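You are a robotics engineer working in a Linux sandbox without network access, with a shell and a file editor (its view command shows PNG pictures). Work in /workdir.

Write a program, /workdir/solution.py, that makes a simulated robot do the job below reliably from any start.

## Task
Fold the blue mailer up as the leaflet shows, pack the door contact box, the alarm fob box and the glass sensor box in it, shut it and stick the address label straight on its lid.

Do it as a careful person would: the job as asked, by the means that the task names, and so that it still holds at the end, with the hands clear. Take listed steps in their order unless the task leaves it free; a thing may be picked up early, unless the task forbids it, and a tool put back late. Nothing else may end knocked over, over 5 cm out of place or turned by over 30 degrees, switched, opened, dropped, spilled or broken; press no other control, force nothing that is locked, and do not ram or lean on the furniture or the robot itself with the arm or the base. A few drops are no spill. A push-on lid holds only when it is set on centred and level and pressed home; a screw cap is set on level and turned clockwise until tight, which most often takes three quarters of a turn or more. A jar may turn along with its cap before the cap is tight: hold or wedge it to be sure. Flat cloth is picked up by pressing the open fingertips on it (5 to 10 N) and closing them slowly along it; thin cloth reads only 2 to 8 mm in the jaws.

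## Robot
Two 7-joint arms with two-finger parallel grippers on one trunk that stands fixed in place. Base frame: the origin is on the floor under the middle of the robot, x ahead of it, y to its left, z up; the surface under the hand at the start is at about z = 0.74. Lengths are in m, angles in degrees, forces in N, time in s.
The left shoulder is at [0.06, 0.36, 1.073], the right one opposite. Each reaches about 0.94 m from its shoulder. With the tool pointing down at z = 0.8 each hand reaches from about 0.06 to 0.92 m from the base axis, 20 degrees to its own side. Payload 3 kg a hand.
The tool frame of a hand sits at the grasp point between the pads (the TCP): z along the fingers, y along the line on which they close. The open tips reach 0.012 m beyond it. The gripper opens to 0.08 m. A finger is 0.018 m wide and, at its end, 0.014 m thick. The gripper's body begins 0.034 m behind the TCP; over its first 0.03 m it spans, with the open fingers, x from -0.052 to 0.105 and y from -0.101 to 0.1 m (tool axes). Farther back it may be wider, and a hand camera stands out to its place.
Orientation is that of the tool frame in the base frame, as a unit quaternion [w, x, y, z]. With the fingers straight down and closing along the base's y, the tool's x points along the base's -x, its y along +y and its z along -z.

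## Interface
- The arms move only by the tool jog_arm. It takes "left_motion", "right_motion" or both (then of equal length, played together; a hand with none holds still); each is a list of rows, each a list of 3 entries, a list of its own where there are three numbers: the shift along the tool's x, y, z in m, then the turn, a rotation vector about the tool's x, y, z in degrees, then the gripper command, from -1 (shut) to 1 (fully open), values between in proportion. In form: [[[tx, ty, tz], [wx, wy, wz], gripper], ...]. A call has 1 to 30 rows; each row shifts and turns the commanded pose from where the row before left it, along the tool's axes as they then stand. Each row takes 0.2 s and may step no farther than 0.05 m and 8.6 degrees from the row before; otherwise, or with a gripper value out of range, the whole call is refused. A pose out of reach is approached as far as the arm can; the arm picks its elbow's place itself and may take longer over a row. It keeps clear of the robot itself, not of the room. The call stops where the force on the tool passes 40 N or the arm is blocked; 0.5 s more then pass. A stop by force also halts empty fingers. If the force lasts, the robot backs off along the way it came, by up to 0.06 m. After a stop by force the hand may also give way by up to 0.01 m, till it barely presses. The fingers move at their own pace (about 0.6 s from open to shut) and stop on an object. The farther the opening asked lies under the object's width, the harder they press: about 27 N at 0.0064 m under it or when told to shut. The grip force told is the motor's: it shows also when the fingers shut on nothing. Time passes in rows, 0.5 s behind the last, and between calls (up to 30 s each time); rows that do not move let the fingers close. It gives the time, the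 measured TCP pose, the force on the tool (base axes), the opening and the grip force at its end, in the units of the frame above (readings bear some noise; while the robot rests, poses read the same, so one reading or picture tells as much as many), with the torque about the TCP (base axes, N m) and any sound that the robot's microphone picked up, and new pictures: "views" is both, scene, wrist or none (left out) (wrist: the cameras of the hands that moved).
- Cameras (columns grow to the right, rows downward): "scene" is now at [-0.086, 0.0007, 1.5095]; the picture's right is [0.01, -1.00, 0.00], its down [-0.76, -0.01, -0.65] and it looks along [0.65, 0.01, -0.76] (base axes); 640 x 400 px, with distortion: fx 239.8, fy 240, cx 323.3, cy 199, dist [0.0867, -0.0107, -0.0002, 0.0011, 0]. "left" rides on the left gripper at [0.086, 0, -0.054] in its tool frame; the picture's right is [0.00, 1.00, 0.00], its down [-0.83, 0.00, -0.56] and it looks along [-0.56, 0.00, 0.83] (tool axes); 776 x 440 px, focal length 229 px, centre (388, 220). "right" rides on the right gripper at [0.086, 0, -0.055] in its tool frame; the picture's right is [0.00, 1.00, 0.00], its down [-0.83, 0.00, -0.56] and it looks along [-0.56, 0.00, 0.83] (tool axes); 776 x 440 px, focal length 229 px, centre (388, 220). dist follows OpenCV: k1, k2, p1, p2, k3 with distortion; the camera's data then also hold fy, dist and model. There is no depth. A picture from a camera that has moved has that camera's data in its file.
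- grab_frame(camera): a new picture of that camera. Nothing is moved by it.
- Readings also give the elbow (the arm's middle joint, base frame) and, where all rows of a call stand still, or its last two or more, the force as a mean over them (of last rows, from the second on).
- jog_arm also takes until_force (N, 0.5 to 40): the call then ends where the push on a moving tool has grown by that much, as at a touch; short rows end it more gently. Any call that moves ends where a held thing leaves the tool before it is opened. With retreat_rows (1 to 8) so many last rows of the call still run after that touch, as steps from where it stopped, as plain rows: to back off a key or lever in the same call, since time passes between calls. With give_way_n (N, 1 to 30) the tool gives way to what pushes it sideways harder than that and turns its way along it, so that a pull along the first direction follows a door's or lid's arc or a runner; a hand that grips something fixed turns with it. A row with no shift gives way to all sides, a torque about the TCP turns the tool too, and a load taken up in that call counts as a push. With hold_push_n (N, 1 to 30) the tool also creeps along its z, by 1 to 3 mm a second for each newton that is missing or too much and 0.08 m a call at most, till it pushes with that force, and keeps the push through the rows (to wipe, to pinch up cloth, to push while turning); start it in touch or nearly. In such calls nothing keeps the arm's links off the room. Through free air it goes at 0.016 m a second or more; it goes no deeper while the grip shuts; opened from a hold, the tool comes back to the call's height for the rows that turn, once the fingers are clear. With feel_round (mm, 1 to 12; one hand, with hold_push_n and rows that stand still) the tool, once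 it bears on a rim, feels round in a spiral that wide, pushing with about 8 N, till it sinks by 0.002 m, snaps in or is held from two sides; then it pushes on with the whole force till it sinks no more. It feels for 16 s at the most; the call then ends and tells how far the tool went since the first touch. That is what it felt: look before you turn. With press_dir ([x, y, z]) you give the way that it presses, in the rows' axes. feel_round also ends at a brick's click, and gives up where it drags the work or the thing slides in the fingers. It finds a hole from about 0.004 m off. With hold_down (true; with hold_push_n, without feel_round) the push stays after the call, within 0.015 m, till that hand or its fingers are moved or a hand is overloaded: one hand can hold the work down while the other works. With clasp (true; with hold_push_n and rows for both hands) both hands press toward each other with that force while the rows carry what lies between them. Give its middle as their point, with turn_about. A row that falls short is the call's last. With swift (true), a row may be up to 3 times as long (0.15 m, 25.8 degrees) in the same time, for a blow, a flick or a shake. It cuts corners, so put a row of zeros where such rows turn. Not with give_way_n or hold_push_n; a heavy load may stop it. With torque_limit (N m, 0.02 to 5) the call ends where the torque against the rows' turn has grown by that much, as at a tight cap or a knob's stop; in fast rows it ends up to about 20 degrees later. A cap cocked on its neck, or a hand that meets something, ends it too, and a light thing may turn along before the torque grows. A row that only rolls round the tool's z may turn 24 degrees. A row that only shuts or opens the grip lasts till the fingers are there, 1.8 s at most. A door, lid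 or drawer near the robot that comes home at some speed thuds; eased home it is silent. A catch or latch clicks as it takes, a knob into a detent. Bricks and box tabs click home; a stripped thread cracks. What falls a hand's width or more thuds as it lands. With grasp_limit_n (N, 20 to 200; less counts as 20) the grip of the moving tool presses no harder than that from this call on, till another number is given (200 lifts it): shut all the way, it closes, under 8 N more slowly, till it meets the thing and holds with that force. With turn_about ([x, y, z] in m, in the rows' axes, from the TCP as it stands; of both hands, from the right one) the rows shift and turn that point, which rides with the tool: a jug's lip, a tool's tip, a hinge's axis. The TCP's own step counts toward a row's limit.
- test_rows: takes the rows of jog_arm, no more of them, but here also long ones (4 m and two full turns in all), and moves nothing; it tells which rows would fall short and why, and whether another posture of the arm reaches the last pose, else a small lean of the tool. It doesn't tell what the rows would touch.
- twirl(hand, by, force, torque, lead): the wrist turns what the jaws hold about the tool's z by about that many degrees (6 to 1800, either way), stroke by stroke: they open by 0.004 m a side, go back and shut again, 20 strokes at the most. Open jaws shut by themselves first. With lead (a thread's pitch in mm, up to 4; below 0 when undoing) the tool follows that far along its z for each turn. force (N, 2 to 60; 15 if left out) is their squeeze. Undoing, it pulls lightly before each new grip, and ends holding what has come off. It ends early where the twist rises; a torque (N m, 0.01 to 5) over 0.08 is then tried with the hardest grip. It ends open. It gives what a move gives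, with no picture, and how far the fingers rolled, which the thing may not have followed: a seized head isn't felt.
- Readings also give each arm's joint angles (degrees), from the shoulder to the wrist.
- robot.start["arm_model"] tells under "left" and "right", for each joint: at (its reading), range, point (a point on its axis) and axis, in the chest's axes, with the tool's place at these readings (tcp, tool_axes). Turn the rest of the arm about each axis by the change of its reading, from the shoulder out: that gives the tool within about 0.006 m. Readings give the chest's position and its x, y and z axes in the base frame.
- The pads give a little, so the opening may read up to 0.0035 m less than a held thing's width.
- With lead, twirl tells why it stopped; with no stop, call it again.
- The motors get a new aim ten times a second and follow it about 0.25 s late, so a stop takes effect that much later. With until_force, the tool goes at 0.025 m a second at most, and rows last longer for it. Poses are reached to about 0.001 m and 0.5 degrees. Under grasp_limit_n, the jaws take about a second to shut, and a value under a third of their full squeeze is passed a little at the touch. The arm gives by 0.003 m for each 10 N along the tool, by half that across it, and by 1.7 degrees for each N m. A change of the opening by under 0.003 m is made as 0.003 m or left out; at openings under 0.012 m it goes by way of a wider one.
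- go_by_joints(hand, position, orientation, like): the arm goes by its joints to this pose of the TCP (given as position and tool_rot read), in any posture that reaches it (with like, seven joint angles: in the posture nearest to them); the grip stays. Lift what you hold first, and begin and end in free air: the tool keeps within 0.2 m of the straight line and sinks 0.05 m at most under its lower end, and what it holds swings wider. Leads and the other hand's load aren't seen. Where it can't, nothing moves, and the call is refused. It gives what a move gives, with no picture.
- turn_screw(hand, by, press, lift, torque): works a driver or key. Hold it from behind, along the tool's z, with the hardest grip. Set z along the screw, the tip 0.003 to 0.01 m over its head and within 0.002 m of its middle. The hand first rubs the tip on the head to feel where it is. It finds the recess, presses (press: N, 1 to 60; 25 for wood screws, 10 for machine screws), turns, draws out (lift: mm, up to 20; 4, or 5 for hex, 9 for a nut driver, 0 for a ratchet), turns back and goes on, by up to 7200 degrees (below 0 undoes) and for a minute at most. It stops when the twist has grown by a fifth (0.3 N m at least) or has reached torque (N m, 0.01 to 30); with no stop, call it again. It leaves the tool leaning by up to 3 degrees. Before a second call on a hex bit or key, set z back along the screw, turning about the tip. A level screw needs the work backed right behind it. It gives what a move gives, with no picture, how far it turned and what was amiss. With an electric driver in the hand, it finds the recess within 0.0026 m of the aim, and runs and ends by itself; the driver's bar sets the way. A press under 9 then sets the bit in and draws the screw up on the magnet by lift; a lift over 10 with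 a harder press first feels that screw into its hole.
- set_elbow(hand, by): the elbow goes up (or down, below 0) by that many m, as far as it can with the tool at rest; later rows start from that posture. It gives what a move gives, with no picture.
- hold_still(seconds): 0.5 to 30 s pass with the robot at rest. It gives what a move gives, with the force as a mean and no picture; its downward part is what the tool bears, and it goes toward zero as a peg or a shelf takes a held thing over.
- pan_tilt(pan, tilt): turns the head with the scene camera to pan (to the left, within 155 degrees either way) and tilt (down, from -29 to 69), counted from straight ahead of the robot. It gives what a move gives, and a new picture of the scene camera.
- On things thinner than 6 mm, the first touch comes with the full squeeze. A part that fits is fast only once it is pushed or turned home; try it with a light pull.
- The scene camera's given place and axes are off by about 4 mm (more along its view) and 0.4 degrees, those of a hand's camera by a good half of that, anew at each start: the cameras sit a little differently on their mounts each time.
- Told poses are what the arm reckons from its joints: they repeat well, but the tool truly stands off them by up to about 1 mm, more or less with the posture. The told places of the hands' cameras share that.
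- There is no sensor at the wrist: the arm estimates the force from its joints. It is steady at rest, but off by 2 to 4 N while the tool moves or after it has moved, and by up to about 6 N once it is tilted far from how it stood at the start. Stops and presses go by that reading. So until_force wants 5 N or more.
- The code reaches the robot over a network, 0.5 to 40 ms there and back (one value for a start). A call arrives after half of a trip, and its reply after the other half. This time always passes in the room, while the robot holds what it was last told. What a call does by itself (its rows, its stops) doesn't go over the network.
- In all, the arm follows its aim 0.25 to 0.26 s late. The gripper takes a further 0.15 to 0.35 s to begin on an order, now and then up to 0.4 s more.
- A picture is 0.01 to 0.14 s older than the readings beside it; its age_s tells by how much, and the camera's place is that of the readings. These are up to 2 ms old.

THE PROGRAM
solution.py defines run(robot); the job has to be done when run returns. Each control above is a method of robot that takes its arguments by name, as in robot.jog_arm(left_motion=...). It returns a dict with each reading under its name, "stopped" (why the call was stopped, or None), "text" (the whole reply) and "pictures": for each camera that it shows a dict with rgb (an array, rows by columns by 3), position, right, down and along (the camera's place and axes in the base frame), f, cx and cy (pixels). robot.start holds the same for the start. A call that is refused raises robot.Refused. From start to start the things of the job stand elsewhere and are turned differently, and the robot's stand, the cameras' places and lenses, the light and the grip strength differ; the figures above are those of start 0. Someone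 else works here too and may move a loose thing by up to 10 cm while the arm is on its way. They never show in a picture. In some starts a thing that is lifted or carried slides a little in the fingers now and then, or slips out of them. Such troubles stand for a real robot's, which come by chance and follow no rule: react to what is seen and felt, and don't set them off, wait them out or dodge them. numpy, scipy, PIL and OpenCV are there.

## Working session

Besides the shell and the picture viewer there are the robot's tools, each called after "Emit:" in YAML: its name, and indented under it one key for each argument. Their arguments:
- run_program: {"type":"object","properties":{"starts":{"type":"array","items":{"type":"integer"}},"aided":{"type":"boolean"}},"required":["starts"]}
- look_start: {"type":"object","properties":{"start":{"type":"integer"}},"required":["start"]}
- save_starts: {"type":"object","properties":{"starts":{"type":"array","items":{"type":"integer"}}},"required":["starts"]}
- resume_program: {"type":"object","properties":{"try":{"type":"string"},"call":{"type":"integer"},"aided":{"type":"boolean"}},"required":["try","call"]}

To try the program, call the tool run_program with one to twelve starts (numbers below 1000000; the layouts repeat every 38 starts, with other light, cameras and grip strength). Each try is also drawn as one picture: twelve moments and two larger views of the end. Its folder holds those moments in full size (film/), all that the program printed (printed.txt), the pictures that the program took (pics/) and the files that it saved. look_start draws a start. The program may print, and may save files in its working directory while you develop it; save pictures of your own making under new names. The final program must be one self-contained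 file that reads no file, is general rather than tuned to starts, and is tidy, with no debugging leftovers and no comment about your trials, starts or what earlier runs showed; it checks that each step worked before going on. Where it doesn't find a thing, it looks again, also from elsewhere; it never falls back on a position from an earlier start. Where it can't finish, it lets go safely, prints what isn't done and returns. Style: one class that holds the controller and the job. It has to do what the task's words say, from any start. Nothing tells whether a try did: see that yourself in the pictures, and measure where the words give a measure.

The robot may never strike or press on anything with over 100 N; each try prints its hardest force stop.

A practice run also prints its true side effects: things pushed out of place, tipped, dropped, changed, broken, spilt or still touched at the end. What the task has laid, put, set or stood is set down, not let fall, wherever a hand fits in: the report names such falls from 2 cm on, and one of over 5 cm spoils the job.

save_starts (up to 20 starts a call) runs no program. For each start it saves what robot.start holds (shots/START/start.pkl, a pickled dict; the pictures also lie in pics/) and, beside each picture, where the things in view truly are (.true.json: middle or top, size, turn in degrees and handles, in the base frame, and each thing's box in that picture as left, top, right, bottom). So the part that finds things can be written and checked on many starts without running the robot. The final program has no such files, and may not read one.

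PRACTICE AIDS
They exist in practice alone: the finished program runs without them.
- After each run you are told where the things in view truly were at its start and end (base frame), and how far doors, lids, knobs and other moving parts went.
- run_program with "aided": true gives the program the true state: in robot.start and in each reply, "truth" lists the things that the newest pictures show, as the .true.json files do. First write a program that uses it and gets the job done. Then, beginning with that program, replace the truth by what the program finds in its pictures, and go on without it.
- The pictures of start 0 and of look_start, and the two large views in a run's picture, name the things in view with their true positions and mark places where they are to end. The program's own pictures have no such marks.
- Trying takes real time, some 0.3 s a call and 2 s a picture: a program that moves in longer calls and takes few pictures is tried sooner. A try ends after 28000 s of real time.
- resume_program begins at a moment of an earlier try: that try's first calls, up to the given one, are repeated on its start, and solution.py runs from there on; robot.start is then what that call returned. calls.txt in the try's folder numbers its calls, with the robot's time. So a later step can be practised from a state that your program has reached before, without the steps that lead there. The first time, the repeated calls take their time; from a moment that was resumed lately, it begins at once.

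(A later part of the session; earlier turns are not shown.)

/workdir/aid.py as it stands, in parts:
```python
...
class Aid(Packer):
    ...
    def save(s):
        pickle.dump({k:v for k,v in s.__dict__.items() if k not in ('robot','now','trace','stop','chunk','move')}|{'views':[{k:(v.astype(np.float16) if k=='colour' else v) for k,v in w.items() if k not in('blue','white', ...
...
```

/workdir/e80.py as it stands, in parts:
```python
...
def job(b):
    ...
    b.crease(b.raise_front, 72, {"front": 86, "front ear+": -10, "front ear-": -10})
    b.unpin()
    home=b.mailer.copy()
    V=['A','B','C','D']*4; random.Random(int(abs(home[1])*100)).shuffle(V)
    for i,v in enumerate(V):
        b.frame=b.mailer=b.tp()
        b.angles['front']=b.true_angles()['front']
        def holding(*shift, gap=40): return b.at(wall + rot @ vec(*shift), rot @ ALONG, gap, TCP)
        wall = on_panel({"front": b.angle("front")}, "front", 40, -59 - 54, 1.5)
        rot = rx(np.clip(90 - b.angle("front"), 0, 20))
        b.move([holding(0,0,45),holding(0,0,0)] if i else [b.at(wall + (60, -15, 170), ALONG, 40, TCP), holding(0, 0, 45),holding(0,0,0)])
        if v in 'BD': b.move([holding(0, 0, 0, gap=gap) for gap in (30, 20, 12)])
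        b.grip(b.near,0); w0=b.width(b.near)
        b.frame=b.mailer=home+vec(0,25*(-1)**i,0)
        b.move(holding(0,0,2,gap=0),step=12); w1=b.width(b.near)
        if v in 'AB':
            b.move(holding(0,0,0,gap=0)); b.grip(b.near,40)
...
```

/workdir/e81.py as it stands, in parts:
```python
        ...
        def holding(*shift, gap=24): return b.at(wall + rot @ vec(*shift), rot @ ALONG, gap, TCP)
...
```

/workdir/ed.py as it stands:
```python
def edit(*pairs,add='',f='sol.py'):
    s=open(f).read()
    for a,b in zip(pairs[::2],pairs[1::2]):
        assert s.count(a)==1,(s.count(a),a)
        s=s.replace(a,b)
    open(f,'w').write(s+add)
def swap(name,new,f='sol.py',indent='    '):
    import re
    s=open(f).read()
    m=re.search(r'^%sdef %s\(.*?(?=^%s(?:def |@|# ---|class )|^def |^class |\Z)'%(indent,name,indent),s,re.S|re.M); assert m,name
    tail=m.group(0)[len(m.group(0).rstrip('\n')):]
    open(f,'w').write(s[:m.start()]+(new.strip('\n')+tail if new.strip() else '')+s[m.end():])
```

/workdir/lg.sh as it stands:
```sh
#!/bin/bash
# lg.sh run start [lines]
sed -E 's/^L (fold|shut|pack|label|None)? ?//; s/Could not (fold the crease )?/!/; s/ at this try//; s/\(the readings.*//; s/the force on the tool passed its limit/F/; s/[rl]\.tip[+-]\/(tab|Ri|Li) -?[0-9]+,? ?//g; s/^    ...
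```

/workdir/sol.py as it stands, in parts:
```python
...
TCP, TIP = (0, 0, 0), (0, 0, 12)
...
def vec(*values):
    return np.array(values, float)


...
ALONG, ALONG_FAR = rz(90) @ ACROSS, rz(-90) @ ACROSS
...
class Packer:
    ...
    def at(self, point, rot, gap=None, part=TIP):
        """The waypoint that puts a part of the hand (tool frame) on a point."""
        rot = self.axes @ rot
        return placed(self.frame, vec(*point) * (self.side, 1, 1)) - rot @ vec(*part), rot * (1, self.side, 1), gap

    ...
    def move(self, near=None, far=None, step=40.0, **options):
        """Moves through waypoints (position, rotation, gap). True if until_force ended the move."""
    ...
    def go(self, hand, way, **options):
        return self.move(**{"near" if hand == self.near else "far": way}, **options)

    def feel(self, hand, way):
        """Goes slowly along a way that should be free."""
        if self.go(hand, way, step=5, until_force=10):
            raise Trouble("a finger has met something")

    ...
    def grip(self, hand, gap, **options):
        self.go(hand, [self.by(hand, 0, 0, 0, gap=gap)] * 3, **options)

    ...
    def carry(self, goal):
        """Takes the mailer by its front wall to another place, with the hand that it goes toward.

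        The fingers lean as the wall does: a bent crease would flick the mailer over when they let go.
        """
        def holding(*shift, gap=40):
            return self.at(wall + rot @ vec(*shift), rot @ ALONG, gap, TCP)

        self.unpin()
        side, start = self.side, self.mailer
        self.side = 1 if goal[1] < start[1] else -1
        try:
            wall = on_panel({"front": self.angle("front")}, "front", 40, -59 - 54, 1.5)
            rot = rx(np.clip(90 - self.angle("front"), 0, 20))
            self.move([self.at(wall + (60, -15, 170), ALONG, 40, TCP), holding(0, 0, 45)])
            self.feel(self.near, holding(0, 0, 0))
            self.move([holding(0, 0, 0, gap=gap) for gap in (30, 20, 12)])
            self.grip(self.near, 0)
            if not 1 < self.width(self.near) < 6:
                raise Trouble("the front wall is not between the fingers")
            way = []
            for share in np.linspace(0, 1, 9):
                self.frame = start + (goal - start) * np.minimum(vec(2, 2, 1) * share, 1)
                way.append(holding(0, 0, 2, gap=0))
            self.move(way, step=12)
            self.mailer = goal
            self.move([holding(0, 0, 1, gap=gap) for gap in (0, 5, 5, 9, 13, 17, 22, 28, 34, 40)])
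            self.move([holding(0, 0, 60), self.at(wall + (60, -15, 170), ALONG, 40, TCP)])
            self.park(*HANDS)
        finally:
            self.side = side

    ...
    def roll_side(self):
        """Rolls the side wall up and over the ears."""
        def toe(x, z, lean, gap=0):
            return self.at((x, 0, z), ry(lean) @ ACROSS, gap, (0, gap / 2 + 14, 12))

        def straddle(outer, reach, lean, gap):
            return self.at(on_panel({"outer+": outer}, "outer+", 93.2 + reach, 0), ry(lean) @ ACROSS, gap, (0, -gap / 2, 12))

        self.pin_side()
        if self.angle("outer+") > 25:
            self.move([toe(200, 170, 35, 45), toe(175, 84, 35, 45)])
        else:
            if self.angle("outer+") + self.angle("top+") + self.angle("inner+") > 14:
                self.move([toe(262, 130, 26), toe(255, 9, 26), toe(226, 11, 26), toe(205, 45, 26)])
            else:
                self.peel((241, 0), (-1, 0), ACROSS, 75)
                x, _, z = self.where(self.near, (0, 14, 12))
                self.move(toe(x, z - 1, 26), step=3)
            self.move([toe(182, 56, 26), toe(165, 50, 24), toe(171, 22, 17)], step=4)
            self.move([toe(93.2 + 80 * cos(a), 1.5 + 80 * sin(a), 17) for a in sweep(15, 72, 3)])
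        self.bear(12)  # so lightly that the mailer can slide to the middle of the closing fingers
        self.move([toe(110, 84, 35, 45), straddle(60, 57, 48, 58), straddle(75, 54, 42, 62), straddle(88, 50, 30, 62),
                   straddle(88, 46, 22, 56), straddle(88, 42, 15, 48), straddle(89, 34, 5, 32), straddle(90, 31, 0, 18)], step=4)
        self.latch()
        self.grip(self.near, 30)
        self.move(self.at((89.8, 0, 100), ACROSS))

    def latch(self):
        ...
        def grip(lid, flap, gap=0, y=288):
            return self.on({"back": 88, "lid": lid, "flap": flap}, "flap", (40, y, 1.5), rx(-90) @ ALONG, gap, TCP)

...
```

Emit:
run_program:
  starts: [1085,1084,1076,1086,1123]
  aided: true

```text
start 1085: the program ran to its end; ended at 175 s after 70 calls; force stops 1, the hardest at 40 N; side effects: post box front is still touched; picture: runs/081_start1085/film.png
truly, at the start (base frame, m): blue mailer middle [0.37, -0.011, 0.741], turned -80.0 degrees; door contact box middle [0.486, 0.494, 0.753], turned 133.0 degrees; blue mailer inside top [0.374, -0.01, 0.743], turned -80.0 degrees; alarm fob box middle [0.432, 0.438, 0.752], turned 136.0 degrees; glass sensor box middle [0.379, 0.381, 0.753], turned 140.0 degrees; address label middle [0.465, -0.321, 0.815], turned -116.0 degrees; blue mailer back wall middle [0.463, 0.006, 0.741], turned to -0.0 degrees (shut 90.0, open 0.0); blue mailer right back ear middle [0.483, -0.109, 0.741], turned to 0.0 degrees (shut 90.0, open 0.0); blue mailer lid middle [0.555, 0.023, 0.741], turned to -0.0 degrees (shut 90.0, open 0.0); blue mailer right lid wing middle [0.574, -0.084, 0.741], turned to 0.0 degrees (shut 90.0, open 0.0); blue mailer right outer wall middle [0.393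, -0.138, 0.741], turned to -0.0 degrees (shut 90.0, open 0.0); blue mailer right wall top middle [0.4, -0.176, 0.741], turned to 0.0 degrees (shut 90.0, open 0.0); yellow pick tray middle [0.432, 0.438, 0.746], turned 136.0 degrees; blue mailer left back ear middle [0.441, 0.12, 0.741], turned to 0.0 degrees (shut 90.0, open 0.0); blue mailer left lid wing middle [0.535, 0.129, 0.741], turned to 0.0 degrees (shut 90.0, open 0.0); blue mailer tuck flap middle [0.642, 0.039, 0.741], turned to -0.0 degrees (shut 90.0, open 0.0)
truly, at the end (base frame, m): blue mailer middle [0.354, -0.063, 0.743], turned -73.0 degrees; door contact box middle [0.486, 0.494, 0.753], turned 133.0 degrees; blue mailer inside top [0.357, -0.062, 0.744], turned -73.0 degrees; alarm fob box middle [0.432, 0.438, 0.752], turned 136.0 degrees; glass sensor box middle [0.379, 0.381, 0.753], turned 140.0 degrees; address label middle [0.467, -0.321, 0.815], turned -117.0 degrees; blue mailer front wall middle [0.275, -0.087, 0.769], turned to 50.3 degrees (shut 90.0, open 0.0); blue mailer right front ear middle [0.309, -0.199, 0.766], turned to -5.1 degrees (shut 90.0, open 0.0); blue mailer left front ear middle [0.239, 0.023, 0.766], turned to -7.8 degrees (shut 90.0, open 0.0); blue mailer right outer wall middle [0.392, -0.186, 0.742], turned to 0.5 degrees (shut 90.0, open 0.0); blue mailer left outer wall middle [0.316, 0.06, 0.743], turned to -1.1 degrees (shut 90.0, open 0.0); blue mailer right wall top middle [0.403, -0.224, 0.743], turned to 0.4 degrees (shut 90.0, open 0.0); blue mailer back wall middle [0.444, -0.035, 0.744], turned to -0.9 degrees (shut 90.0, open 0.0); blue mailer left wall top middle [0.304, 0.097, 0.742], turned to 1.1 degrees (shut 90.0, open 0.0); blue mailer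 right back ear middle [0.477, -0.147, 0.744], turned to 1.3 degrees (shut 90.0, open 0.0); blue mailer right inner wall middle [0.414, -0.26, 0.743], turned to 0.5 degrees (shut 90.0, open 0.0)
truly, parts that move: blue mailer back wall turns from 90 (shut) to 0 (open) degrees: -0 at the start, -1.6 to 0.6 on the way, -0.9 at the end; blue mailer right back ear turns from 90 (shut) to 0 (open) degrees: 0 at the start, 0 to 1.3 on the way, 1.3 at the end; blue mailer lid turns from 90 (shut) to 0 (open) degrees: -0 at the start, -0 to -0 on the way, -0 at the end; blue mailer right lid wing turns from 90 (shut) to 0 (open) degrees: 0 at the start, 0 to 0 on the way, 0 at the end; blue mailer right outer wall turns from 90 (shut) to 0 (open) degrees: -0 at the start, -0.1 to 1 on the way, 0.5 at the end; blue mailer right wall top turns from 90 (shut) to 0 (open) degrees: 0 at the start, 0 to 0.4 on the way, 0.4 at the end; blue mailer left back ear turns from 90 (shut) to 0 (open) degrees: 0 at the start, 0 to 0.1 on the way, 0.1 at the end; blue mailer left lid wing turns from 90 (shut) to 0 (open) degrees: 0 at the start, 0 to 0 on the way, 0 at the end

start 1084: the program ran to its end; ended at 393 s after 169 calls; force stops 0; side effects: none; picture: runs/081_start1084/film.png
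truly, at the start (base frame, m): blue mailer middle [0.535, 0.03, 0.741], turned -110.0 degrees; door contact box middle [0.527, 0.359, 0.753], turned 14.0 degrees; blue mailer inside top [0.539, 0.029, 0.743], turned -110.0 degrees; alarm fob box middle [0.504, 0.434, 0.752], turned 17.0 degrees; glass sensor box middle [0.481, 0.508, 0.753], turned 20.0 degrees; address label middle [0.562, -0.26, 0.815], turned -107.0 degrees; yellow pick tray middle [0.504, 0.434, 0.746], turned 17.0 degrees; blue mailer right back ear middle [0.584, -0.111, 0.741], turned to 0.0 degrees (shut 90.0, open 0.0); blue mailer left front ear middle [0.487, 0.171, 0.741], turned to -0.0 degrees (shut 90.0, open 0.0); label feeder middle [0.598, -0.271, 0.777], turned -107.0 degrees; blue mailer right lid wing middle [0.675, -0.135, 0.741], turned to 0.0 degrees (shut 90.0, open 0.0); blue mailer back wall middle [0.625, -0.002, 0.741], turned to -0.0 degrees (shut 90.0, open 0.0); blue mailer right outer wall middle [0.492, -0.091, 0.741], turned to -0.0 degrees (shut 90.0, open 0.0); blue mailer right wall top middle [0.479, -0.128, 0.741], turned to 0.0 degrees (shut 90.0, open 0.0); blue mailer lid middle [0.712, -0.033, 0.741], turned to -0.0 degrees (shut 90.0, open 0.0); blue mailer right inner wall middle [0.466, -0.164, 0.741], turned to 0.0 degrees (shut 90.0, open 0.0)
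truly, at the end (base frame, m): blue mailer middle [0.406, 0.077, 0.742], turned -114.0 degrees; door contact box middle [0.508, 0.375, 0.753], turned 8.0 degrees; blue mailer inside top [0.41, 0.076, 0.743], turned -114.0 degrees; alarm fob box middle [0.493, 0.452, 0.752], turned 11.0 degrees; glass sensor box middle [0.478, 0.528, 0.753], turned 14.0 degrees; address label middle [0.562, -0.26, 0.815], turned -107.0 degrees; blue mailer left front ear middle [0.384, 0.213, 0.772], turned to -13.2 degrees (shut 90.0, open 0.0); blue mailer front wall middle [0.343, 0.105, 0.775], turned to 73.5 degrees (shut 90.0, open 0.0); blue mailer left outer wall middle [0.458, 0.196, 0.742], turned to -0.0 degrees (shut 90.0, open 0.0); blue mailer left wall top middle [0.473, 0.231, 0.742], turned to -0.0 degrees (shut 90.0, open 0.0); blue mailer right front ear middle [0.291, 0.002, 0.772], turned to -14.6 degrees (shut 90.0, open 0.0); blue mailer left inner wall middle [0.489, 0.266, 0.742], turned to 0.0 degrees (shut 90.0, open 0.0); blue mailer left back ear middle [0.538, 0.147, 0.742], turned to 0.1 degrees (shut 90.0, open 0.0); blue mailer back wall middle [0.493, 0.039, 0.742], turned to -0.5 degrees (shut 90.0, open 0.0); blue mailer right outer wall middle [0.354, -0.041, 0.742], turned to -0.2 degrees (shut 90.0, open 0.0); blue mailer right wall top middle [0.339, -0.076, 0.742], turned to -0.0 degrees (shut 90.0, open 0.0)
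truly, parts that move: blue mailer right back ear turns from 90 (shut) to 0 (open) degrees: 0 at the start, 0 to 0.1 on the way, 0.1 at the end; blue mailer left front ear turns from 90 (shut) to 0 (open) degrees: -0 at the start, -34.6 to -0 on the way, -13.2 at the end; blue mailer right lid wing turns from 90 (shut) to 0 (open) degrees: 0 at the start, 0 to 0 on the way, 0 at the end; blue mailer back wall turns from 90 (shut) to 0 (open) degrees: -0 at the start, -0.5 to 0.4 on the way, -0.5 at the end; blue mailer right outer wall turns from 90 (shut) to 0 (open) degrees: -0 at the start, -0.6 to 0.1 on the way, -0.2 at the end; blue mailer right wall top turns from 90 (shut) to 0 (open) degrees: 0 at the start, -0.1 to 0.2 on the way, -0 at the end; blue mailer lid turns from 90 (shut) to 0 (open) degrees: -0 at the start, -0 to -0 on the way, -0 at the end; blue mailer right inner wall turns from 90 (shut) to 0 (open) degrees: 0 at the start, 0 to 0.4 on the way, 0.1 at the end

start 1076: the program ran to its end; ended at 171 s after 69 calls; force stops 0; side effects: post box front is still touched; picture: runs/081_start1076/film.png
truly, at the start (base frame, m): blue mailer middle [0.468, -0.073, 0.741], turned -90.0 degrees; door contact box middle [0.514, 0.309, 0.753], turned 4.0 degrees; blue mailer inside top [0.472, -0.073, 0.743], turned -90.0 degrees; alarm fob box middle [0.505, 0.387, 0.752], turned 7.0 degrees; glass sensor box middle [0.496, 0.464, 0.753], turned 10.0 degrees; address label middle [0.395, -0.405, 0.815], turned -70.0 degrees; blue mailer left inner wall middle [0.469, 0.133, 0.741], turned to 0.0 degrees (shut 90.0, open 0.0); blue mailer back wall middle [0.563, -0.074, 0.741], turned to -0.0 degrees (shut 90.0, open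 0.0); yellow pick tray middle [0.505, 0.387, 0.746], turned 7.0 degrees; blue mailer front wall middle [0.374, -0.073, 0.741], turned to 0.0 degrees (shut 90.0, open 0.0); blue mailer right outer wall middle [0.468, -0.202, 0.741], turned to -0.0 degrees (shut 90.0, open 0.0); blue mailer left wall top middle [0.469, 0.094, 0.741], turned to 0.0 degrees (shut 90.0, open 0.0); blue mailer left outer wall middle [0.468, 0.056, 0.741], turned to -0.0 degrees (shut 90.0, open 0.0); blue mailer right back ear middle [0.561, -0.19, 0.741], turned to 0.0 degrees (shut 90.0, open 0.0); blue mailer left back ear middle [0.562, 0.043, 0.741], turned to 0.0 degrees (shut 90.0, open 0.0); blue mailer right front ear middle [0.375, -0.19, 0.741], turned to -0.0 degrees (shut 90.0, open 0.0)
truly, at the end (base frame, m): blue mailer middle [0.447, -0.074, 0.787], turned -89.0 degrees; door contact box middle [0.514, 0.309, 0.753], turned 4.0 degrees; blue mailer inside top [0.451, -0.074, 0.788], turned -89.0 degrees; alarm fob box middle [0.505, 0.387, 0.752], turned 7.0 degrees; glass sensor box middle [0.496, 0.464, 0.753], turned 10.0 degrees; address label middle [0.395, -0.405, 0.815], turned -70.0 degrees; blue mailer right front ear middle [0.378, -0.191, 0.828], turned to -9.3 degrees (shut 90.0, open 0.0); blue mailer front wall middle [0.38, -0.075, 0.83], turned to 67.2 degrees (shut 90.0, open 0.0); blue mailer right outer wall middle [0.449, -0.203, 0.788], turned to 0.6 degrees (shut 90.0, open 0.0); blue mailer right wall top middle [0.45, -0.242, 0.788], turned to 1.3 degrees (shut 90.0, open 0.0); blue mailer right inner wall middle [0.451, -0.28, 0.79], turned to 1.1 degrees (shut 90.0, open 0.0); blue mailer right back ear middle [0.541, -0.189, 0.774], turned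 to 0.1 degrees (shut 90.0, open 0.0); blue mailer left front ear middle [0.374, 0.041, 0.828], turned to -9.3 degrees (shut 90.0, open 0.0); blue mailer back wall middle [0.541, -0.072, 0.773], turned to -0.1 degrees (shut 90.0, open 0.0); blue mailer left outer wall middle [0.444, 0.055, 0.782], turned to -8.5 degrees (shut 90.0, open 0.0); blue mailer left back ear middle [0.537, 0.044, 0.773], turned to 0.5 degrees (shut 90.0, open 0.0)
truly, parts that move: blue mailer left inner wall turns from 90 (shut) to 0 (open) degrees: 0 at the start, -1.8 to 9.7 on the way, -1.8 at the end; blue mailer back wall turns from 90 (shut) to 0 (open) degrees: -0 at the start, -0.5 to 0.1 on the way, -0.1 at the end; blue mailer front wall turns from 90 (shut) to 0 (open) degrees: 0 at the start, 0 to 147.4 on the way, 67.2 at the end; blue mailer right outer wall turns from 90 (shut) to 0 (open) degrees: -0 at the start, -0.1 to 2.8 on the way, 0.6 at the end; blue mailer left wall top turns from 90 (shut) to 0 (open) degrees: 0 at the start, -1.9 to 6.4 on the way, -1.9 at the end; blue mailer left outer wall turns from 90 (shut) to 0 (open) degrees: -0 at the start, -22 to 0.5 on the way, -8.5 at the end; blue mailer right back ear turns from 90 (shut) to 0 (open) degrees: 0 at the start, 0 to 0.1 on the way, 0.1 at the end; blue mailer left back ear turns from 90 (shut) to 0 (open) degrees: 0 at the start, 0 to 0.5 on the way, 0.5 at the end

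start 1086: the program ran to its end; ended at 231 s after 97 calls; force stops 0; side effects: none; picture: runs/081_start1086/film.png
truly, at the start (base frame, m): blue mailer middle [0.437, -0.011, 0.741], turned -77.0 degrees; door contact box middle [0.52, 0.393, 0.753], turned 82.0 degrees; blue mailer inside top [0.441, -0.01, 0.743], turned -77.0 degrees; alarm fob box middle [0.443, 0.4, 0.752], turned 85.0 degrees; glass sensor box middle [0.365, 0.407, 0.753], turned 88.0 degrees; address label middle [0.416, -0.355, 0.815], turned -107.0 degrees; yellow pick tray middle [0.443, 0.4, 0.746], turned 85.0 degrees; blue mailer right lid wing middle [0.645, -0.073, 0.741], turned to 0.0 degrees (shut 90.0, open 0.0); mailer leaflet middle [0.87, 0.096, 0.873], turned -83.0 degrees; blue mailer tuck flap middle [0.706, 0.054, 0.741], turned to -0.0 degrees (shut 90.0, open 0.0); blue mailer lid middle [0.62, 0.033, 0.741], turned to -0.0 degrees (shut 90.0, open 0.0); blue mailer left inner wall middle [0.389, 0.19, 0.741], turned to 0.0 degrees (shut 90.0, open 0.0); blue mailer left wall top middle [0.398, 0.153, 0.741], turned to 0.0 degrees (shut 90.0, open 0.0); blue mailer right back ear middle [0.555, -0.102, 0.741], turned to 0.0 degrees (shut 90.0, open 0.0); blue mailer back wall middle [0.529, 0.011, 0.741], turned to -0.0 degrees (shut 90.0, open 0.0); blue mailer left back ear middle [0.501, 0.124, 0.741], turned to 0.0 degrees (shut 90.0, open 0.0)
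truly, at the end (base frame, m): blue mailer middle [0.419, -0.049, 0.744], turned -74.0 degrees; door contact box middle [0.52, 0.393, 0.753], turned 82.0 degrees; blue mailer inside top [0.423, -0.048, 0.745], turned -74.0 degrees; alarm fob box middle [0.443, 0.4, 0.752], turned 85.0 degrees; glass sensor box middle [0.365, 0.407, 0.753], turned 88.0 degrees; address label middle [0.416, -0.355, 0.815], turned -107.0 degrees; blue mailer front wall middle [0.351, -0.069, 0.777], turned to 69.9 degrees (shut 90.0, open 0.0); blue mailer right front ear middle [0.378, -0.181, 0.772], turned to -13.3 degrees (shut 90.0, open 0.0); blue mailer right outer wall middle [0.455, -0.173, 0.742], turned to 0.6 degrees (shut 90.0, open 0.0); blue mailer left front ear middle [0.314, 0.041, 0.776], turned to -13.3 degrees (shut 90.0, open 0.0); blue mailer right wall top middle [0.466, -0.21, 0.742], turned to 0.7 degrees (shut 90.0, open 0.0); blue mailer back wall middle [0.51, -0.022, 0.744], turned to -0.3 degrees (shut 90.0, open 0.0); blue mailer right inner wall middle [0.476, -0.247, 0.742], turned to 0.8 degrees (shut 90.0, open 0.0); blue mailer left outer wall middle [0.384, 0.075, 0.744], turned to -4.0 degrees (shut 90.0, open 0.0); blue mailer right back ear middle [0.541, -0.135, 0.742], turned to 1.3 degrees (shut 90.0, open 0.0); blue mailer left wall top middle [0.373, 0.113, 0.742], turned to 1.4 degrees (shut 90.0, open 0.0)
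truly, parts that move: blue mailer right lid wing turns from 90 (shut) to 0 (open) degrees: 0 at the start, 0 to 0 on the way, 0 at the end; blue mailer tuck flap turns from 90 (shut) to 0 (open) degrees: -0 at the start, -0 to -0 on the way, -0 at the end; blue mailer lid turns from 90 (shut) to 0 (open) degrees: -0 at the start, -0 to -0 on the way, 0 at the end; blue mailer left inner wall turns from 90 (shut) to 0 (open) degrees: 0 at the start, -1.7 to 10.4 on the way, -1.7 at the end; blue mailer left wall top turns from 90 (shut) to 0 (open) degrees: 0 at the start, -2 to 7.2 on the way, 1.4 at the end; blue mailer right back ear turns from 90 (shut) to 0 (open) degrees: 0 at the start, 0 to 1.5 on the way, 1.3 at the end; blue mailer back wall turns from 90 (shut) to 0 (open) degrees: -0 at the start, -0.4 to 0.2 on the way, -0.3 at the end; blue mailer left back ear turns from 90 (shut) to 0 (open) degrees: 0 at the start, 0 to 0.1 on the way, 0.1 at the end

start 1123: the program ran to its end; ended at 157 s after 64 calls; force stops 0; side effects: post box front is still touched; picture: runs/081_start1123/film.png
truly, at the start (base frame, m): blue mailer middle [0.37, -0.011, 0.741], turned -80.0 degrees; door contact box middle [0.486, 0.494, 0.753], turned 133.0 degrees; blue mailer inside top [0.374, -0.01, 0.743], turned -80.0 degrees; alarm fob box middle [0.432, 0.438, 0.752], turned 136.0 degrees; glass sensor box middle [0.379, 0.381, 0.753], turned 140.0 degrees; address label middle [0.465, -0.321, 0.815], turned -116.0 degrees; yellow pick tray middle [0.432, 0.438, 0.746], turned 136.0 degrees; blue mailer right outer wall middle [0.393, -0.138, 0.741], turned to -0.0 degrees (shut 90.0, open 0.0); blue mailer right back ear middle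 [0.483, -0.109, 0.741], turned to 0.0 degrees (shut 90.0, open 0.0); blue mailer back wall middle [0.463, 0.006, 0.741], turned to -0.0 degrees (shut 90.0, open 0.0); blue mailer right wall top middle [0.4, -0.176, 0.741], turned to 0.0 degrees (shut 90.0, open 0.0); blue mailer right front ear middle [0.299, -0.142, 0.741], turned to -0.0 degrees (shut 90.0, open 0.0); blue mailer front wall middle [0.277, -0.028, 0.741], turned to 0.0 degrees (shut 90.0, open 0.0); blue mailer right inner wall middle [0.407, -0.214, 0.741], turned to 0.0 degrees (shut 90.0, open 0.0); blue mailer right lid wing middle [0.574, -0.084, 0.741], turned to 0.0 degrees (shut 90.0, open 0.0); blue mailer lid middle [0.555, 0.023, 0.741], turned to -0.0 degrees (shut 90.0, open 0.0)
truly, at the end (base frame, m): blue mailer middle [0.369, -0.027, 0.796], turned -78.0 degrees; door contact box middle [0.486, 0.494, 0.753], turned 133.0 degrees; blue mailer inside top [0.374, -0.027, 0.797], turned -78.0 degrees; alarm fob box middle [0.432, 0.438, 0.752], turned 136.0 degrees; glass sensor box middle [0.379, 0.381, 0.753], turned 140.0 degrees; address label middle [0.465, -0.321, 0.815], turned -116.0 degrees; blue mailer right front ear middle [0.326, -0.155, 0.84], turned to -13.1 degrees (shut 90.0, open 0.0); blue mailer front wall middle [0.307, -0.041, 0.842], turned to 69.8 degrees (shut 90.0, open 0.0); blue mailer right outer wall middle [0.397, -0.154, 0.796], turned to 0.2 degrees (shut 90.0, open 0.0); blue mailer right wall top middle [0.405, -0.192, 0.796], turned to 0.6 degrees (shut 90.0, open 0.0); blue mailer left front ear middle [0.277, 0.071, 0.84], turned to -13.1 degrees (shut 90.0, open 0.0); blue mailer right inner wall middle [0.413, -0.229, 0.797], turned to 0.7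 degrees (shut 90.0, open 0.0); blue mailer right back ear middle [0.483, -0.122, 0.78], turned to 1.1 degrees (shut 90.0, open 0.0); blue mailer back wall middle [0.46, -0.008, 0.779], turned to 0.2 degrees (shut 90.0, open 0.0); blue mailer left outer wall middle [0.341, 0.098, 0.79], turned to -10.7 degrees (shut 90.0, open 0.0); blue mailer left wall top middle [0.332, 0.135, 0.783], turned to -1.6 degrees (shut 90.0, open 0.0)
truly, parts that move: blue mailer right outer wall turns from 90 (shut) to 0 (open) degrees: -0 at the start, -0.2 to 1 on the way, 0.2 at the end; blue mailer right back ear turns from 90 (shut) to 0 (open) degrees: 0 at the start, 0 to 1.2 on the way, 1.1 at the end; blue mailer back wall turns from 90 (shut) to 0 (open) degrees: -0 at the start, -0.2 to 0.5 on the way, 0.2 at the end; blue mailer right wall top turns from 90 (shut) to 0 (open) degrees: 0 at the start, 0 to 0.6 on the way, 0.6 at the end; blue mailer right front ear turns from 90 (shut) to 0 (open) degrees: -0 at the start, -30.7 to -0 on the way, -13.1 at the end; blue mailer front wall turns from 90 (shut) to 0 (open) degrees: 0 at the start, 0 to 147.9 on the way, 69.8 at the end; blue mailer right inner wall turns from 90 (shut) to 0 (open) degrees: 0 at the start, 0 to 0.7 on the way, 0.7 at the end; blue mailer right lid wing turns from 90 (shut) to 0 (open) degrees: 0 at the start, 0 to 0 on the way, 0 at the end
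```

```bash
cd /workdir; cat runs/081_*/log.txt | grep -v '^T' | cut -c1-150 | grep -v '^door\|^survey\|^L' | head -20; cat runs/081_*/log.txt | grep '^T' | awk '$10>8||$10<-8'; cat runs/081_*/log.txt | grep '^T' | python3 -c "
import sys,collections,numpy as np
R=[l.split() for l in sys.stdin]
for c in (1,2,3,4):
    d=collections.defaultdict(list)
    for r in R: d[r[c]].append((abs(float(r[9]))>8,float(r[7]),float(r[8])))
    print({k:(sum(a[0] for a in v),len(v),round(np.median([a[1] for a in v]),2),np.median([a[2] for a in v])) for k,v in sorted(d.items())})
"
```

```text
end 69 171
   >> 169 [] left hand out of reach, approached as far as the arm can: row 1 (row 1: the arm can't take that pose from this
at c169 [Lf-13 F74 Rf-15] M[0 0 0] l[60.2 -88.5 96.5] f[0 -1 0] w26 r[-114.5 77.9 299] f[0 1 2] w78
   ~  l[34,3,20,165,80,-11,-140] r[31,-20,6,150,28,30,-50]
end 169 393
at c70 [Li-2 F50 Lf-8 Rf-5] M[-46.6 4.8 -4] r[68.3 -82.2 62.4] f[-5 -1 6] w24 l[-127 118.3 299] f[0 0 -1] w78
   ~ r.tip+/F 0 l[20,-25,6,152,34,42,-75] r[-87,-11,125,161,-87,-4,24]
end 70 175
end 97 231
end 64 157
T lim 40 54 0 -2.8 79.1 2.60 24 -14.1 [2 -2]70 [2 -3]70 [0 -1]73 [2 0]74 [1 0]76 z745
T lim 60 54 -5 -1.3 71.2 2.50 23 -14.2 [2 -2]64 [3 -3]65 [3 -5]65 [3 -5]65 [5 -5]66 z795
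T two 40 54 5 -3.0 83.9 2.80 3 14.0 [-1 0]82 [-1 0]82 [0 -2]82 [-1 0]82 [0 -1]82 z742
T full 72 54 -5 1.9 84.0 2.80 26 -13.6 [-1 0]78 [-1 0]78 [0 1]78 [0 2]78 [-1 0]78 z742
T full 72 54 0 0.1 81.8 2.80 26 -15.6 [-1 0]75 [0 -1]77 [-1 0]77 [0 0]78 [-1 -1]78 z742
T full 40 54 -5 0.3 74.7 2.40 26 -13.4 [0 -1]70 [-1 0]72 [-1 1]73 [0 0]74 [-1 0]74 z742
T full 25 54 -5 -2.8 81.5 2.40 37 -15.4 [1 -1]77 [1 -3]76 [2 -4]76 [1 -5]75 [1 -5]74 z802
TROUBLE stopped in row 3 (right hand): the force on the tool passed its limit at 40 N (the readings are from after the stop); the commanded pose is now the measured one [106, 21, 39, 487]
T two 72 54 0 -2.5 75.5 3.00 5 -14.3 [-1 0]69 [0 -1]70 [0 0]72 [-1 0]73 [0 1]74 z742
T full 60 54 0 -1.4 74.3 2.50 42 -14.0 [0 -2]64 [1 -2]64 [2 -3]64 [2 -5]65 [2 -5]66 z794
T full 60 54 -5 -3.0 78.8 2.50 42 -14.8 [1 -1]74 [1 -1]74 [3 -5]74 [2 -5]74 [3 -8]74 z798
T full 72 54 0 -1.5 84.7 2.40 35 -15.6 [1 -1]77 [3 -2]77 [2 -3]77 [2 -4]77 [3 -6]76 z799
T lim 60 62 5 2.8 74.9 2.40 21 13.9 [1 -1]75 [1 -2]75 [2 -4]74 [3 -4]74 [3 -4]74 z806Traceback (most recent call last):
  File "<string>", line 6, in <module>
    for r in R: d[r[c]].append((abs(float(r[9]))>8,float(r[7]),float(r[8])))
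                                    ~~~~~^^^^^^
ValueError: could not convert string to float: '39,'
```

```bash
cd /workdir && cat runs/081_*/log.txt | grep '^T ' | python3 -c "
import sys,collections,numpy as np
R=[l.split() for l in sys.stdin]
for c in (1,2,3,4):
    d=collections.defaultdict(list)
    for r in R: d[r[c]].append((abs(float(r[9]))>8,float(r[7]),float(r[8])))
    print({k:(sum(a[0] for a in v),len(v),float(round(np.median([a[1] for a in v]),2)),float(np.median([a[2] for a in v]))) for k,v in sorted(d.items())})
for r in R:
    if r[3]!='54' and (float(r[7])<2.65 or abs(float(r[9]))>3): print(*r[:10])
"; python3 -c "
from PIL import Image
import glob
f=sorted(glob.glob('runs/081_start1076/film/*'))[-1]; print(f)
"; ls runs/081_start1076/pics | tail -3
```

```text
{'full': (7, 35, 2.8, 26.0), 'lim': (3, 22, 2.8, 23.0), 'two': (2, 28, 3.15, 4.0)}
{'25': (1, 17, 2.8, 22.0), '40': (3, 35, 2.8, 26.0), '60': (4, 18, 2.8, 23.5), '72': (4, 15, 2.8, 26.0)}
{'54': (11, 37, 2.8, 25.0), '62': (1, 21, 2.8, 26.0), '68': (0, 27, 2.8, 24.0)}
{'-5': (5, 16, 2.8, 26.0), '0': (5, 52, 2.8, 25.5), '5': (2, 17, 2.8, 22.0)}
T lim 72 62 -5 -1.8 84.0 2.90 23 -4.3
T full 72 68 -5 -0.3 85.1 2.80 26 -7.7
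T full 72 68 -5 -2.1 84.1 2.80 27 -6.0
T two 40 62 -5 2.7 85.2 3.20 6 -6.7
T lim 72 68 0 0.4 85.2 2.40 25 -1.1
T full 40 68 0 -2.8 85.2 2.40 26 -0.6
T full 25 68 0 1.0 84.3 2.50 36 1.0
T full 40 68 -5 -3.0 84.3 2.60 36 -5.8
T full 60 68 0 -0.1 74.2 2.50 42 0.0
T full 60 68 0 2.9 74.4 2.50 42 0.0
T lim 60 62 5 2.8 74.9 2.40 21 13.9
runs/081_start1076/film/11_171s.png
043_left.png
044_right.json
044_right.png
```

```bash
cd /workdir && python3 - <<'EOF'
from ed import *
edit('''        The fingers lean as the wall does: a bent crease would flick the mailer over when they let go.
''','''        The fingers lean as the wall does and pinch it with their tips alone: deeper in the jaws the card may cling.
''',
'''"front", 40, -59 - 54, 1.5)''','''"front", 40, -59 - 69, 1.5)''',
'''self.move([self.at(wall + (60, -15, 170), ALONG, 40, TCP), holding(0, 0, 45)])''','''above = (60, -15, 155)
            self.move([self.at(wall + above, ALONG, 40, TCP), holding(30)])''',
'''self.feel(self.near, holding(0, 0, 0))
            self.move([holding(0, 0, 0, gap=gap) for gap in (30, 20, 12)])
''','''self.feel(self.near, holding(0))
''',
'''way.append(holding(0, 0, 2, gap=0))
            self.move(way, step=12)''','''way.append(holding(2, 0))
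            self.move(way + [holding(0, 0)], step=12)''',
'''            self.move([holding(0, 0, 1, gap=gap) for gap in (0, 5, 5, 9, 13, 17, 22, 28, 34, 40)])
            self.move([holding(0, 0, 60), self.at(wall + (60, -15, 170), ALONG, 40, TCP)])
''','''            self.grip(self.near, 30)
            self.move([holding(45, 30), self.at(wall + above, ALONG, 40, TCP)])
''',
'''        def holding(*shift, gap=40):
            return self.at(wall + rot @ vec(*shift), rot @ ALONG, gap, TCP)''','''        def holding(height, gap=40):
            return self.at(wall + height * rot[:, 2], rot @ ALONG, gap, TCP)''')
EOF
for r in 077 078 079; do for d in runs/${r}_*; do [ -f $d/log.txt ] && echo $d $(grep -o 'addr\[.*' $d/log.txt | tail -1) $(tail -1 $d/log.txt); done; done; for s in 1076 1086 1088 1090; do ./lg.sh 079 $s 2000 | grep -B1 '^!\|TROUBLE\|^> ' | cut -c1-170; done | head -60
```

```text
runs/077_start1037 addr[523 50 75]+1/0 end 297 762
runs/077_start1038 addr[488 -69 75]+20/0 end 495 1179
runs/077_start1043 addr[0 17 73]-1/2 end 453 1134
runs/077_start1046 addr[348 83 42]-17/70 end 481 1137
runs/077_start1047 addr[1 1 72]-1/2 end 504 1191
runs/077_start1050 addr[2 1 73]-1/2 end 486 1180
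runs/077_start1052 addr[489 16 75]+21/0 end 375 936
runs/077_start1059 addr[4 14 72]-2/2 end 506 1252
runs/079_start1075 addr[460 17 75]+3/0 end 70 186
runs/079_start1076 addr[1 1 72]-1/2 end 501 1212
runs/079_start1084 addr[516 51 75]-17/0 end 195 505
runs/079_start1085 addr[400 -24 75]-26/0 end 47 111
runs/079_start1086 addr[4 2 72]-1/2 end 480 1127
runs/079_start1088 addr[1 -2 72]-1/2 end 550 1314
runs/079_start1090 addr[-0 -1 72]-1/2 end 512 1236
runs/079_start1097 addr[445 104 75]-14/0 end 205 533
latch:1006 c162 [Li103 Lt77] M[-0.2 -0 0.1] l[89.8 0.1 29.3] f[4 -4 26] w10
> 163 [('latch', 1006)] heard: click, click
--
roll_side:983 c223 [Ri134] M[2.2 -0.9 -0.4] r[77.1 -0 43.1] f[1 1 -1] w31 l[-81.6 -23.5 79.5] f[0 1 0] w33
!outer+: stopped in row 3 (left hand): F at 40 N 
--
latch:1006 c262 [Rt71 Ri109] M[0.6 -0.1 -0.3] r[89.9 -0.7 30.9] f[2 -5 17] w9
> 263 [('latch', 1006)] heard: click, click
--
pick:1077 c291 [] M[-0.8 0.2 -0.1] l[-0.1 -5.9 22.4] f[-1 1 -1] w55 r[-416.6 -74.7 298.8] f[0 0 0] w79
!pack the door contact box: a finger has met something
--
pick:1077 c344 [] M[-0.4 -0.2 -0.3] l[-0.2 -7.5 12.5] f[-1 1 0] w63 r[-561.7 -127.1 298.8] f[0 0 1] w79
!pack the glass sensor box: a finger has met something
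--
stick_label:1270 c472 [] M[-0.3 -2.2 -1.2] r[0.1 -44.8 151] f[-3 0 1] w80
> 473 [('park', 552)] right hand out of reach, approached as far as the arm can: row 11 (row 11: joint 7 at its end (1 is at the sho
latch:1006 c181 [Li103 Lt78] M[0.7 1.5 -0.5] l[90.3 0.5 29.2] f[3 -6 18] w10
> 182 [('latch', 1006)] heard: click, click
--
latch:1006 c269 [Rt77 Ri104] M[0.6 -1.8 0.2] r[88.8 -0.2 30.4] f[8 -6 22] w10
> 270 [('latch', 1006)] heard: click, click
--
pick:1077 c304 [] M[-2.1 2.2 -0.7] l[-0.1 -6 21.4] f[1 0 0] w64 r[64.6 448.4 299] f[0 1 -1] w80
!pack the alarm fob box: a finger has met something
--
bend_flap:1147 c391 [T106 L-65] M[0.8 1.3 0.5] l[39.5 146.1 142.4] f[0 1 2] w3 r[-89.9 -40.9 75] f[1 -1 2] w6
!flap: stopped in row 4 (right hand): F at 40 N 
--
stick_label:1266 c448 [] M[0.3 0.8 -0.9] r[-0.9 -14.1 106.7] f[-1 -1 -1] w40
> 449 [('stick_label', 1267)] right hand out of reach, approached as far as the arm can: row 1 (row 1: the arm would meet the other arm; sho
stick_label:1267 c449 [] M[0.3 0.8 -0.9] r[-0.8 -14.1 106.6] f[-1 -1 -1] w40
!stick the label on: a pose is out of reach
--
back_off:599 c450 [] M[0.3 0.8 -0.9] r[-0.8 -14.5 106.8] f[-1 -1 -1] w52 l[-92.8 -38.9 73] f[-5 -3 24] w7
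> 451 [('back_off', 600)] right hand out of reach, approached as far as the arm can: row 1 (row 1: the arm would meet the other arm; sho
pin:570 c62 [] M[-1.1 -1.3 -0.1] l[101.5 207.6 35] f[0 0 2] w3 r[-19 3.2 5.4] f[-1 0 3] w10
!back: stopped in row 3 (right hand): F at 40 N 
--
pin:570 c87 [] M[0 -1.1 -0.4] l[101.9 206.4 35.5] f[-1 0 3] w3 r[-19.9 3.7 5.5] f[-1 1 1] w10
!back: stopped in row 3 (right hand): F at 40 N 
--
latch:1006 c237 [Li103 Lt78] M[-1.2 0.5 -0.2] l[89 -0 29.3] f[4 -6 19] w10
> 238 [('latch', 1006)] heard: click, click
--
latch:1006 c327 [] M[-0.5 1 0] r[89.8 1.2 29.2] f[6 -6 22] w9 l[-79 -24.2 77.6] f[0 5 12] w33
> 328 [('latch', 1006)] heard: click, click
--
pick:1081 c358 [] M[1.3 0.7 0.4] l[-0.1 -5.7 109.7] f[-1 -1 -2] w0 r[-583.4 -248.8 298.9] f[-1 0 0] w78
!pack the door contact box: the door contact box is not in the hand
--
stick_label:1266 c519 [] M[0.6 -1 -0.6] r[-0.8 -24.3 89.9] f[0 0 2] w18 l[-94.7 -39.3 73.4] f[-1 -2 4] w5
!stick the label on: stopped in row 3 (left hand): F at 40 N 
latch:1004 c171 [Lf90 B81 Ri0 Li98 Lb89] M[-3.8 0.6 -0.2] l[80.1 1.2 30.2] f[0 -1 0] w24 r[-224.9 -10.9 5.5] f[0 0 3] w51
!outer-: stopped in row 3 (left hand): F at 41 N 
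--
latch:1006 c214 [Li102 Lt78] M[-1.7 -1.1 -0.3] l[89.5 1 28.8] f[2 -2 18] w10
> 215 [('latch', 1006)] heard: click, click
--
latch:1006 c300 [Rt80 Ri100] M[2.8 -0 0.2] r[87.7 0.7 29.4] f[-1 -5 17] w10
```

```bash
cd /workdir && for s in 1043 1059; do echo == $s; ./lg.sh 077 $s 2000 | grep -A22 '^A addre' | tail -22 | grep -v '^park\|^pin' | cut -c1-150; done; echo == 1047;  ./lg.sh 077 1047 2000 | grep  'take_label\|stick_label' | cut -c1-150
```

```text
== 1043
take_label:1216 c407 [] M[-0.4 -0.5 -0.8] r[-0.3 -16.5 74.3] f[0 2 -1] w48 l[-639.5 -110 298.9] f[0 0 0] w78
take_label:1217 c408 [] M[-0.4 -0.5 -0.8] r[-0.5 -11 101.7] f[1 2 -2] w37 l[-639.3 -110.1 298.9] f[-1 0 0] w78
take_label:1218 c409 [] M[-0.4 -0.5 -0.8] r[-0.2 -26.2 92] f[1 1 1] w0 l[-639.4 -110 298.9] f[0 1 -1] w78
take_label:1220 c410 [] M[-0.4 -0.5 -0.8] r[-0.6 10 169.7] f[0 1 0] w0 l[-639.3 -110 298.9] f[0 0 -1] w78
take_label:1221 c411 [] M[-0.4 -0.5 -0.8] r[-69.9 10.1 169.7] f[1 1 -2] w0 l[-638.9 -109.9 298.9] f[0 1 0] w78
stick_label c413 0.95 e[-0.6 -1.5 -1.7] L99/91 Lw95/89
stick_label:1239 c418 [] M[-0.6 -1.5 -0.7] r[-0.4 0.8 176.6] f[0 1 0] w0 l[-92.6 -39.3 72.2] f[-5 -5 26] w6
stick_label:1240 c419 [] M[-0.6 -2.5 -0.7] r[-0.7 -25.5 88.4] f[0 2 0] w0 l[-92.5 -39.2 72.2] f[-5 -5 26] w6
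stick_label:1243 c420 [] M[-0.6 -1.5 -0.7] r[-1.1 -8.4 101.2] f[-2 1 -1] w40 l[-92.5 -39.1 72.2] f[-5 -5 26] w6
stick_label:1244 c421 [] M[-0.6 -1.5 -0.7] r[-1 -5.6 86.2] f[0 0 0] w40
stick_label:1245 c422 [] M[-0.6 -1.5 -0.7] r[-1.1 -5.7 78.4] f[1 3 8] w40 l[-92.4 -39 72.2] f[-6 -5 26] w6
stick_label:1246 c423 [] M[-0.6 -2.5 -1.7] r[-1.3 -24.6 81.7] f[-1 4 5] w80 l[-92.3 -38.8 72.2] f[-5 -4 26] w6
stick_label:1247 c424 [] M[-0.6 -2.5 -1.7] r[-1.1 -45.8 148.8] f[-1 1 -1] w80 l[-92.3 -38.7 72.2] f[-6 -4 26] w6
unpin:583 c427 [] M[-1.6 -2.5 -1.7] r[149.9 0 299.2] f[0 1 0] w80 l[-90.4 -39.4 92] f[0 0 -1] w6
unpin:584 c428 [] M[-1.6 -2.5 -1.7] r[149.7 -0.1 299.4] f[1 1 -2] w80 l[-164.6 -40.2 150.1] f[0 1 -1] w6
c431 0.80 e[-0.3 -0.4 -0.7] L100/91 Lw95/89
== 1059
take_label:1216 c460 [] M[2.5 0.9 0.4] r[-0.3 -15.7 73.9] f[0 -2 1] w47 l[-455.8 -261.8 298.6] f[-1 2 0] w78
take_label:1217 c461 [] M[2.5 0.9 0.4] r[-0.9 -10.8 101.5] f[0 -3 0] w38 l[-455.7 -261.7 298.5] f[0 2 -1] w78
take_label:1218 c462 [] M[2.5 0.9 0.4] r[-0.9 -25.3 91.8] f[-2 1 2] w0 l[-455.7 -261.6 298.5] f[0 1 -1] w78
take_label:1220 c463 [] M[2.5 0.9 0.4] r[-1.1 10.4 170.3] f[0 -2 0] w0 l[-455.8 -261.8 298.5] f[-1 2 -2] w78
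take_label:1221 c464 [] M[2.5 0.9 0.4] r[-71.2 9.5 169.8] f[0 0 1] w0 l[-455.7 -261.6 298.5] f[0 1 0] w78
stick_label c466 0.94 e[3.1 -1 -1.1] Lw95/89
stick_label:1239 c471 [] M[3.1 -1 -1.1] r[-0.8 -0.6 174.6] f[-1 1 1] w0 l[-93.1 -38.9 75] f[-6 -3 25] w6
stick_label:1240 c472 [] M[3.1 -1 -1.1] r[-0.2 -26.1 87.4] f[1 3 2] w0
stick_label:1243 c473 [] M[3.1 -1 -1.1] r[-0.9 -10.6 98.4] f[1 0 0] w40 l[-93.1 -38.8 74.9] f[-7 -4 26] w6
stick_label:1244 c474 [] M[2.1 -1 -1.1] r[-0.6 -7.6 83.3] f[-2 2 1] w40
stick_label:1245 c475 [] M[2.1 -1 -1.1] r[-0.7 -7.7 77.8] f[2 0 13] w39
stick_label:1246 c476 [] M[2.1 -2.1 -2.1] r[-1.1 -25.9 81] f[1 1 10] w80 l[-92.8 -38.3 74.9] f[-7 -3 25] w6
stick_label:1247 c477 [] M[2.1 -2.1 -2.1] r[-0.5 -47.9 147] f[-1 2 -1] w80 l[-92.8 -38.2 74.9] f[-7 -3 25] w6
unpin:583 c480 [] M[2.1 -3.1 -2.1] r[149.7 0.8 299.3] f[0 -1 2] w80 l[-91 -39.1 94.8] f[-1 2 -1] w7
unpin:584 c481 [] M[2.1 -3.1 -2.1] r[149.8 0.8 299.3] f[1 -1 3] w80 l[-164.8 -40.4 149.8] f[-1 2 0] w7
c484 0.70 e[2.6 0.5 -0.1] Lw95/89
== 1047
take_label:1216 c458 [] M[0.4 1.8 -0.8] r[0.5 -16.8 74.9] f[1 -2 0] w48 l[-550.4 -258.3 299.4] f[1 -1 -1] w78
take_label:1217 c459 [] M[0.4 1.8 -0.8] r[-0.3 -11.3 102.5] f[0 -1 -1] w36 l[-550.7 -258.3 299.3] f[1 0 0] w78
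take_label:1218 c460 [] M[0.4 1.8 -0.8] r[0.2 -25.8 92.6] f[0 0 -1] w0 l[-550.6 -258.3 299.4] f[0 0 0] w78
take_label:1220 c461 [] M[0.4 1.8 -0.8] r[0.4 9.5 170.3] f[1 0 -2] w0 l[-550.6 -258.2 299.3] f[-1 1 0] w78
take_label:1221 c462 [] M[0.4 1.8 -0.8] r[-69.9 9.8 170.1] f[1 -1 0] w0 l[-550.4 -258.3 299.4] f[0 0 0] w78
stick_label c464 0.88 e[0.7 1 -1.4]
stick_label:1239 c469 [] M[0.7 1 -1.4] r[0.2 -1 176.3] f[1 -1 -1] w0 l[-93.4 -39.1 72.8] f[-5 -5 27] w6
stick_label:1240 c470 [] M[0.7 1 -1.4] r[0.2 -27.3 89.3] f[1 1 0] w0 l[-93.4 -39 72.8] f[-5 -5 26] w6
stick_label:1243 c471 [] M[0.7 1 -1.4] r[0.2 -12.4 102.2] f[0 0 -1] w40
stick_label:1244 c472 [] M[0.7 1 -1.4] r[-0.6 -10 86.8] f[-1 0 1] w40 l[-93.4 -38.9 72.8] f[-5 -5 26] w6
stick_label:1245 c473 [] M[0.7 1 -1.4] r[-0.8 -9.1 78.5] f[2 -1 8] w40 l[-93.5 -38.9 72.7] f[-6 -5 27] w6
stick_label:1246 c474 [] M[0.7 0 -1.4] r[-1.2 -27.7 81.4] f[-1 1 7] w80 l[-93.3 -38.7 72.7] f[-5 -5 26] w6
stick_label:1247 c475 [] M[0.7 0 -1.4] r[0.1 -48.9 148.1] f[0 0 -1] w80 l[-93.3 -38.6 72.6] f[-5 -5 26] w6
```

```bash
cd /workdir && python3 - <<'EOF'
from PIL import Image
import glob,re
o=Image.new('RGB',(4*400,2*330))
for i,(s,c) in enumerate(((1043,412),(1059,465),(1047,463),(1050,None))):
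    L=open(f'runs/077_start{s}/calls.txt').read().split('\n')
    P=sorted(glob.glob(f'runs/077_start{s}/pics/*_right.png'))
    lg=open(f'runs/077_start{s}/log.txt').read()
    c=int(re.findall(r'take_label:1221 c(\d+)',lg)[-1])
    g=[k for k,l in enumerate(L) if 'grab_frame' in l and int(l.split()[0])>c]
    n=len(g); A=sorted(glob.glob(f'runs/077_start{s}/pics/*.png'))
    f=A[-n]; print(s,c,f,A[-n-1])
    o.paste(Image.open(f).crop((188,110,588,440)),(i*400,0))
    o.paste(Image.open(A[-1]).crop((188,60,588,390)),(i*400,330))
o.save('v.png')
EOF
```

```text
1043 411 runs/077_start1043/pics/469_right.png runs/077_start1043/pics/462_right.png
1059 464 runs/077_start1059/pics/522_right.png runs/077_start1059/pics/516_right.png
1047 462 runs/077_start1047/pics/518_right.png runs/077_start1047/pics/512_right.png
1050 444 runs/077_start1050/pics/501_right.png runs/077_start1050/pics/494_right.png
```

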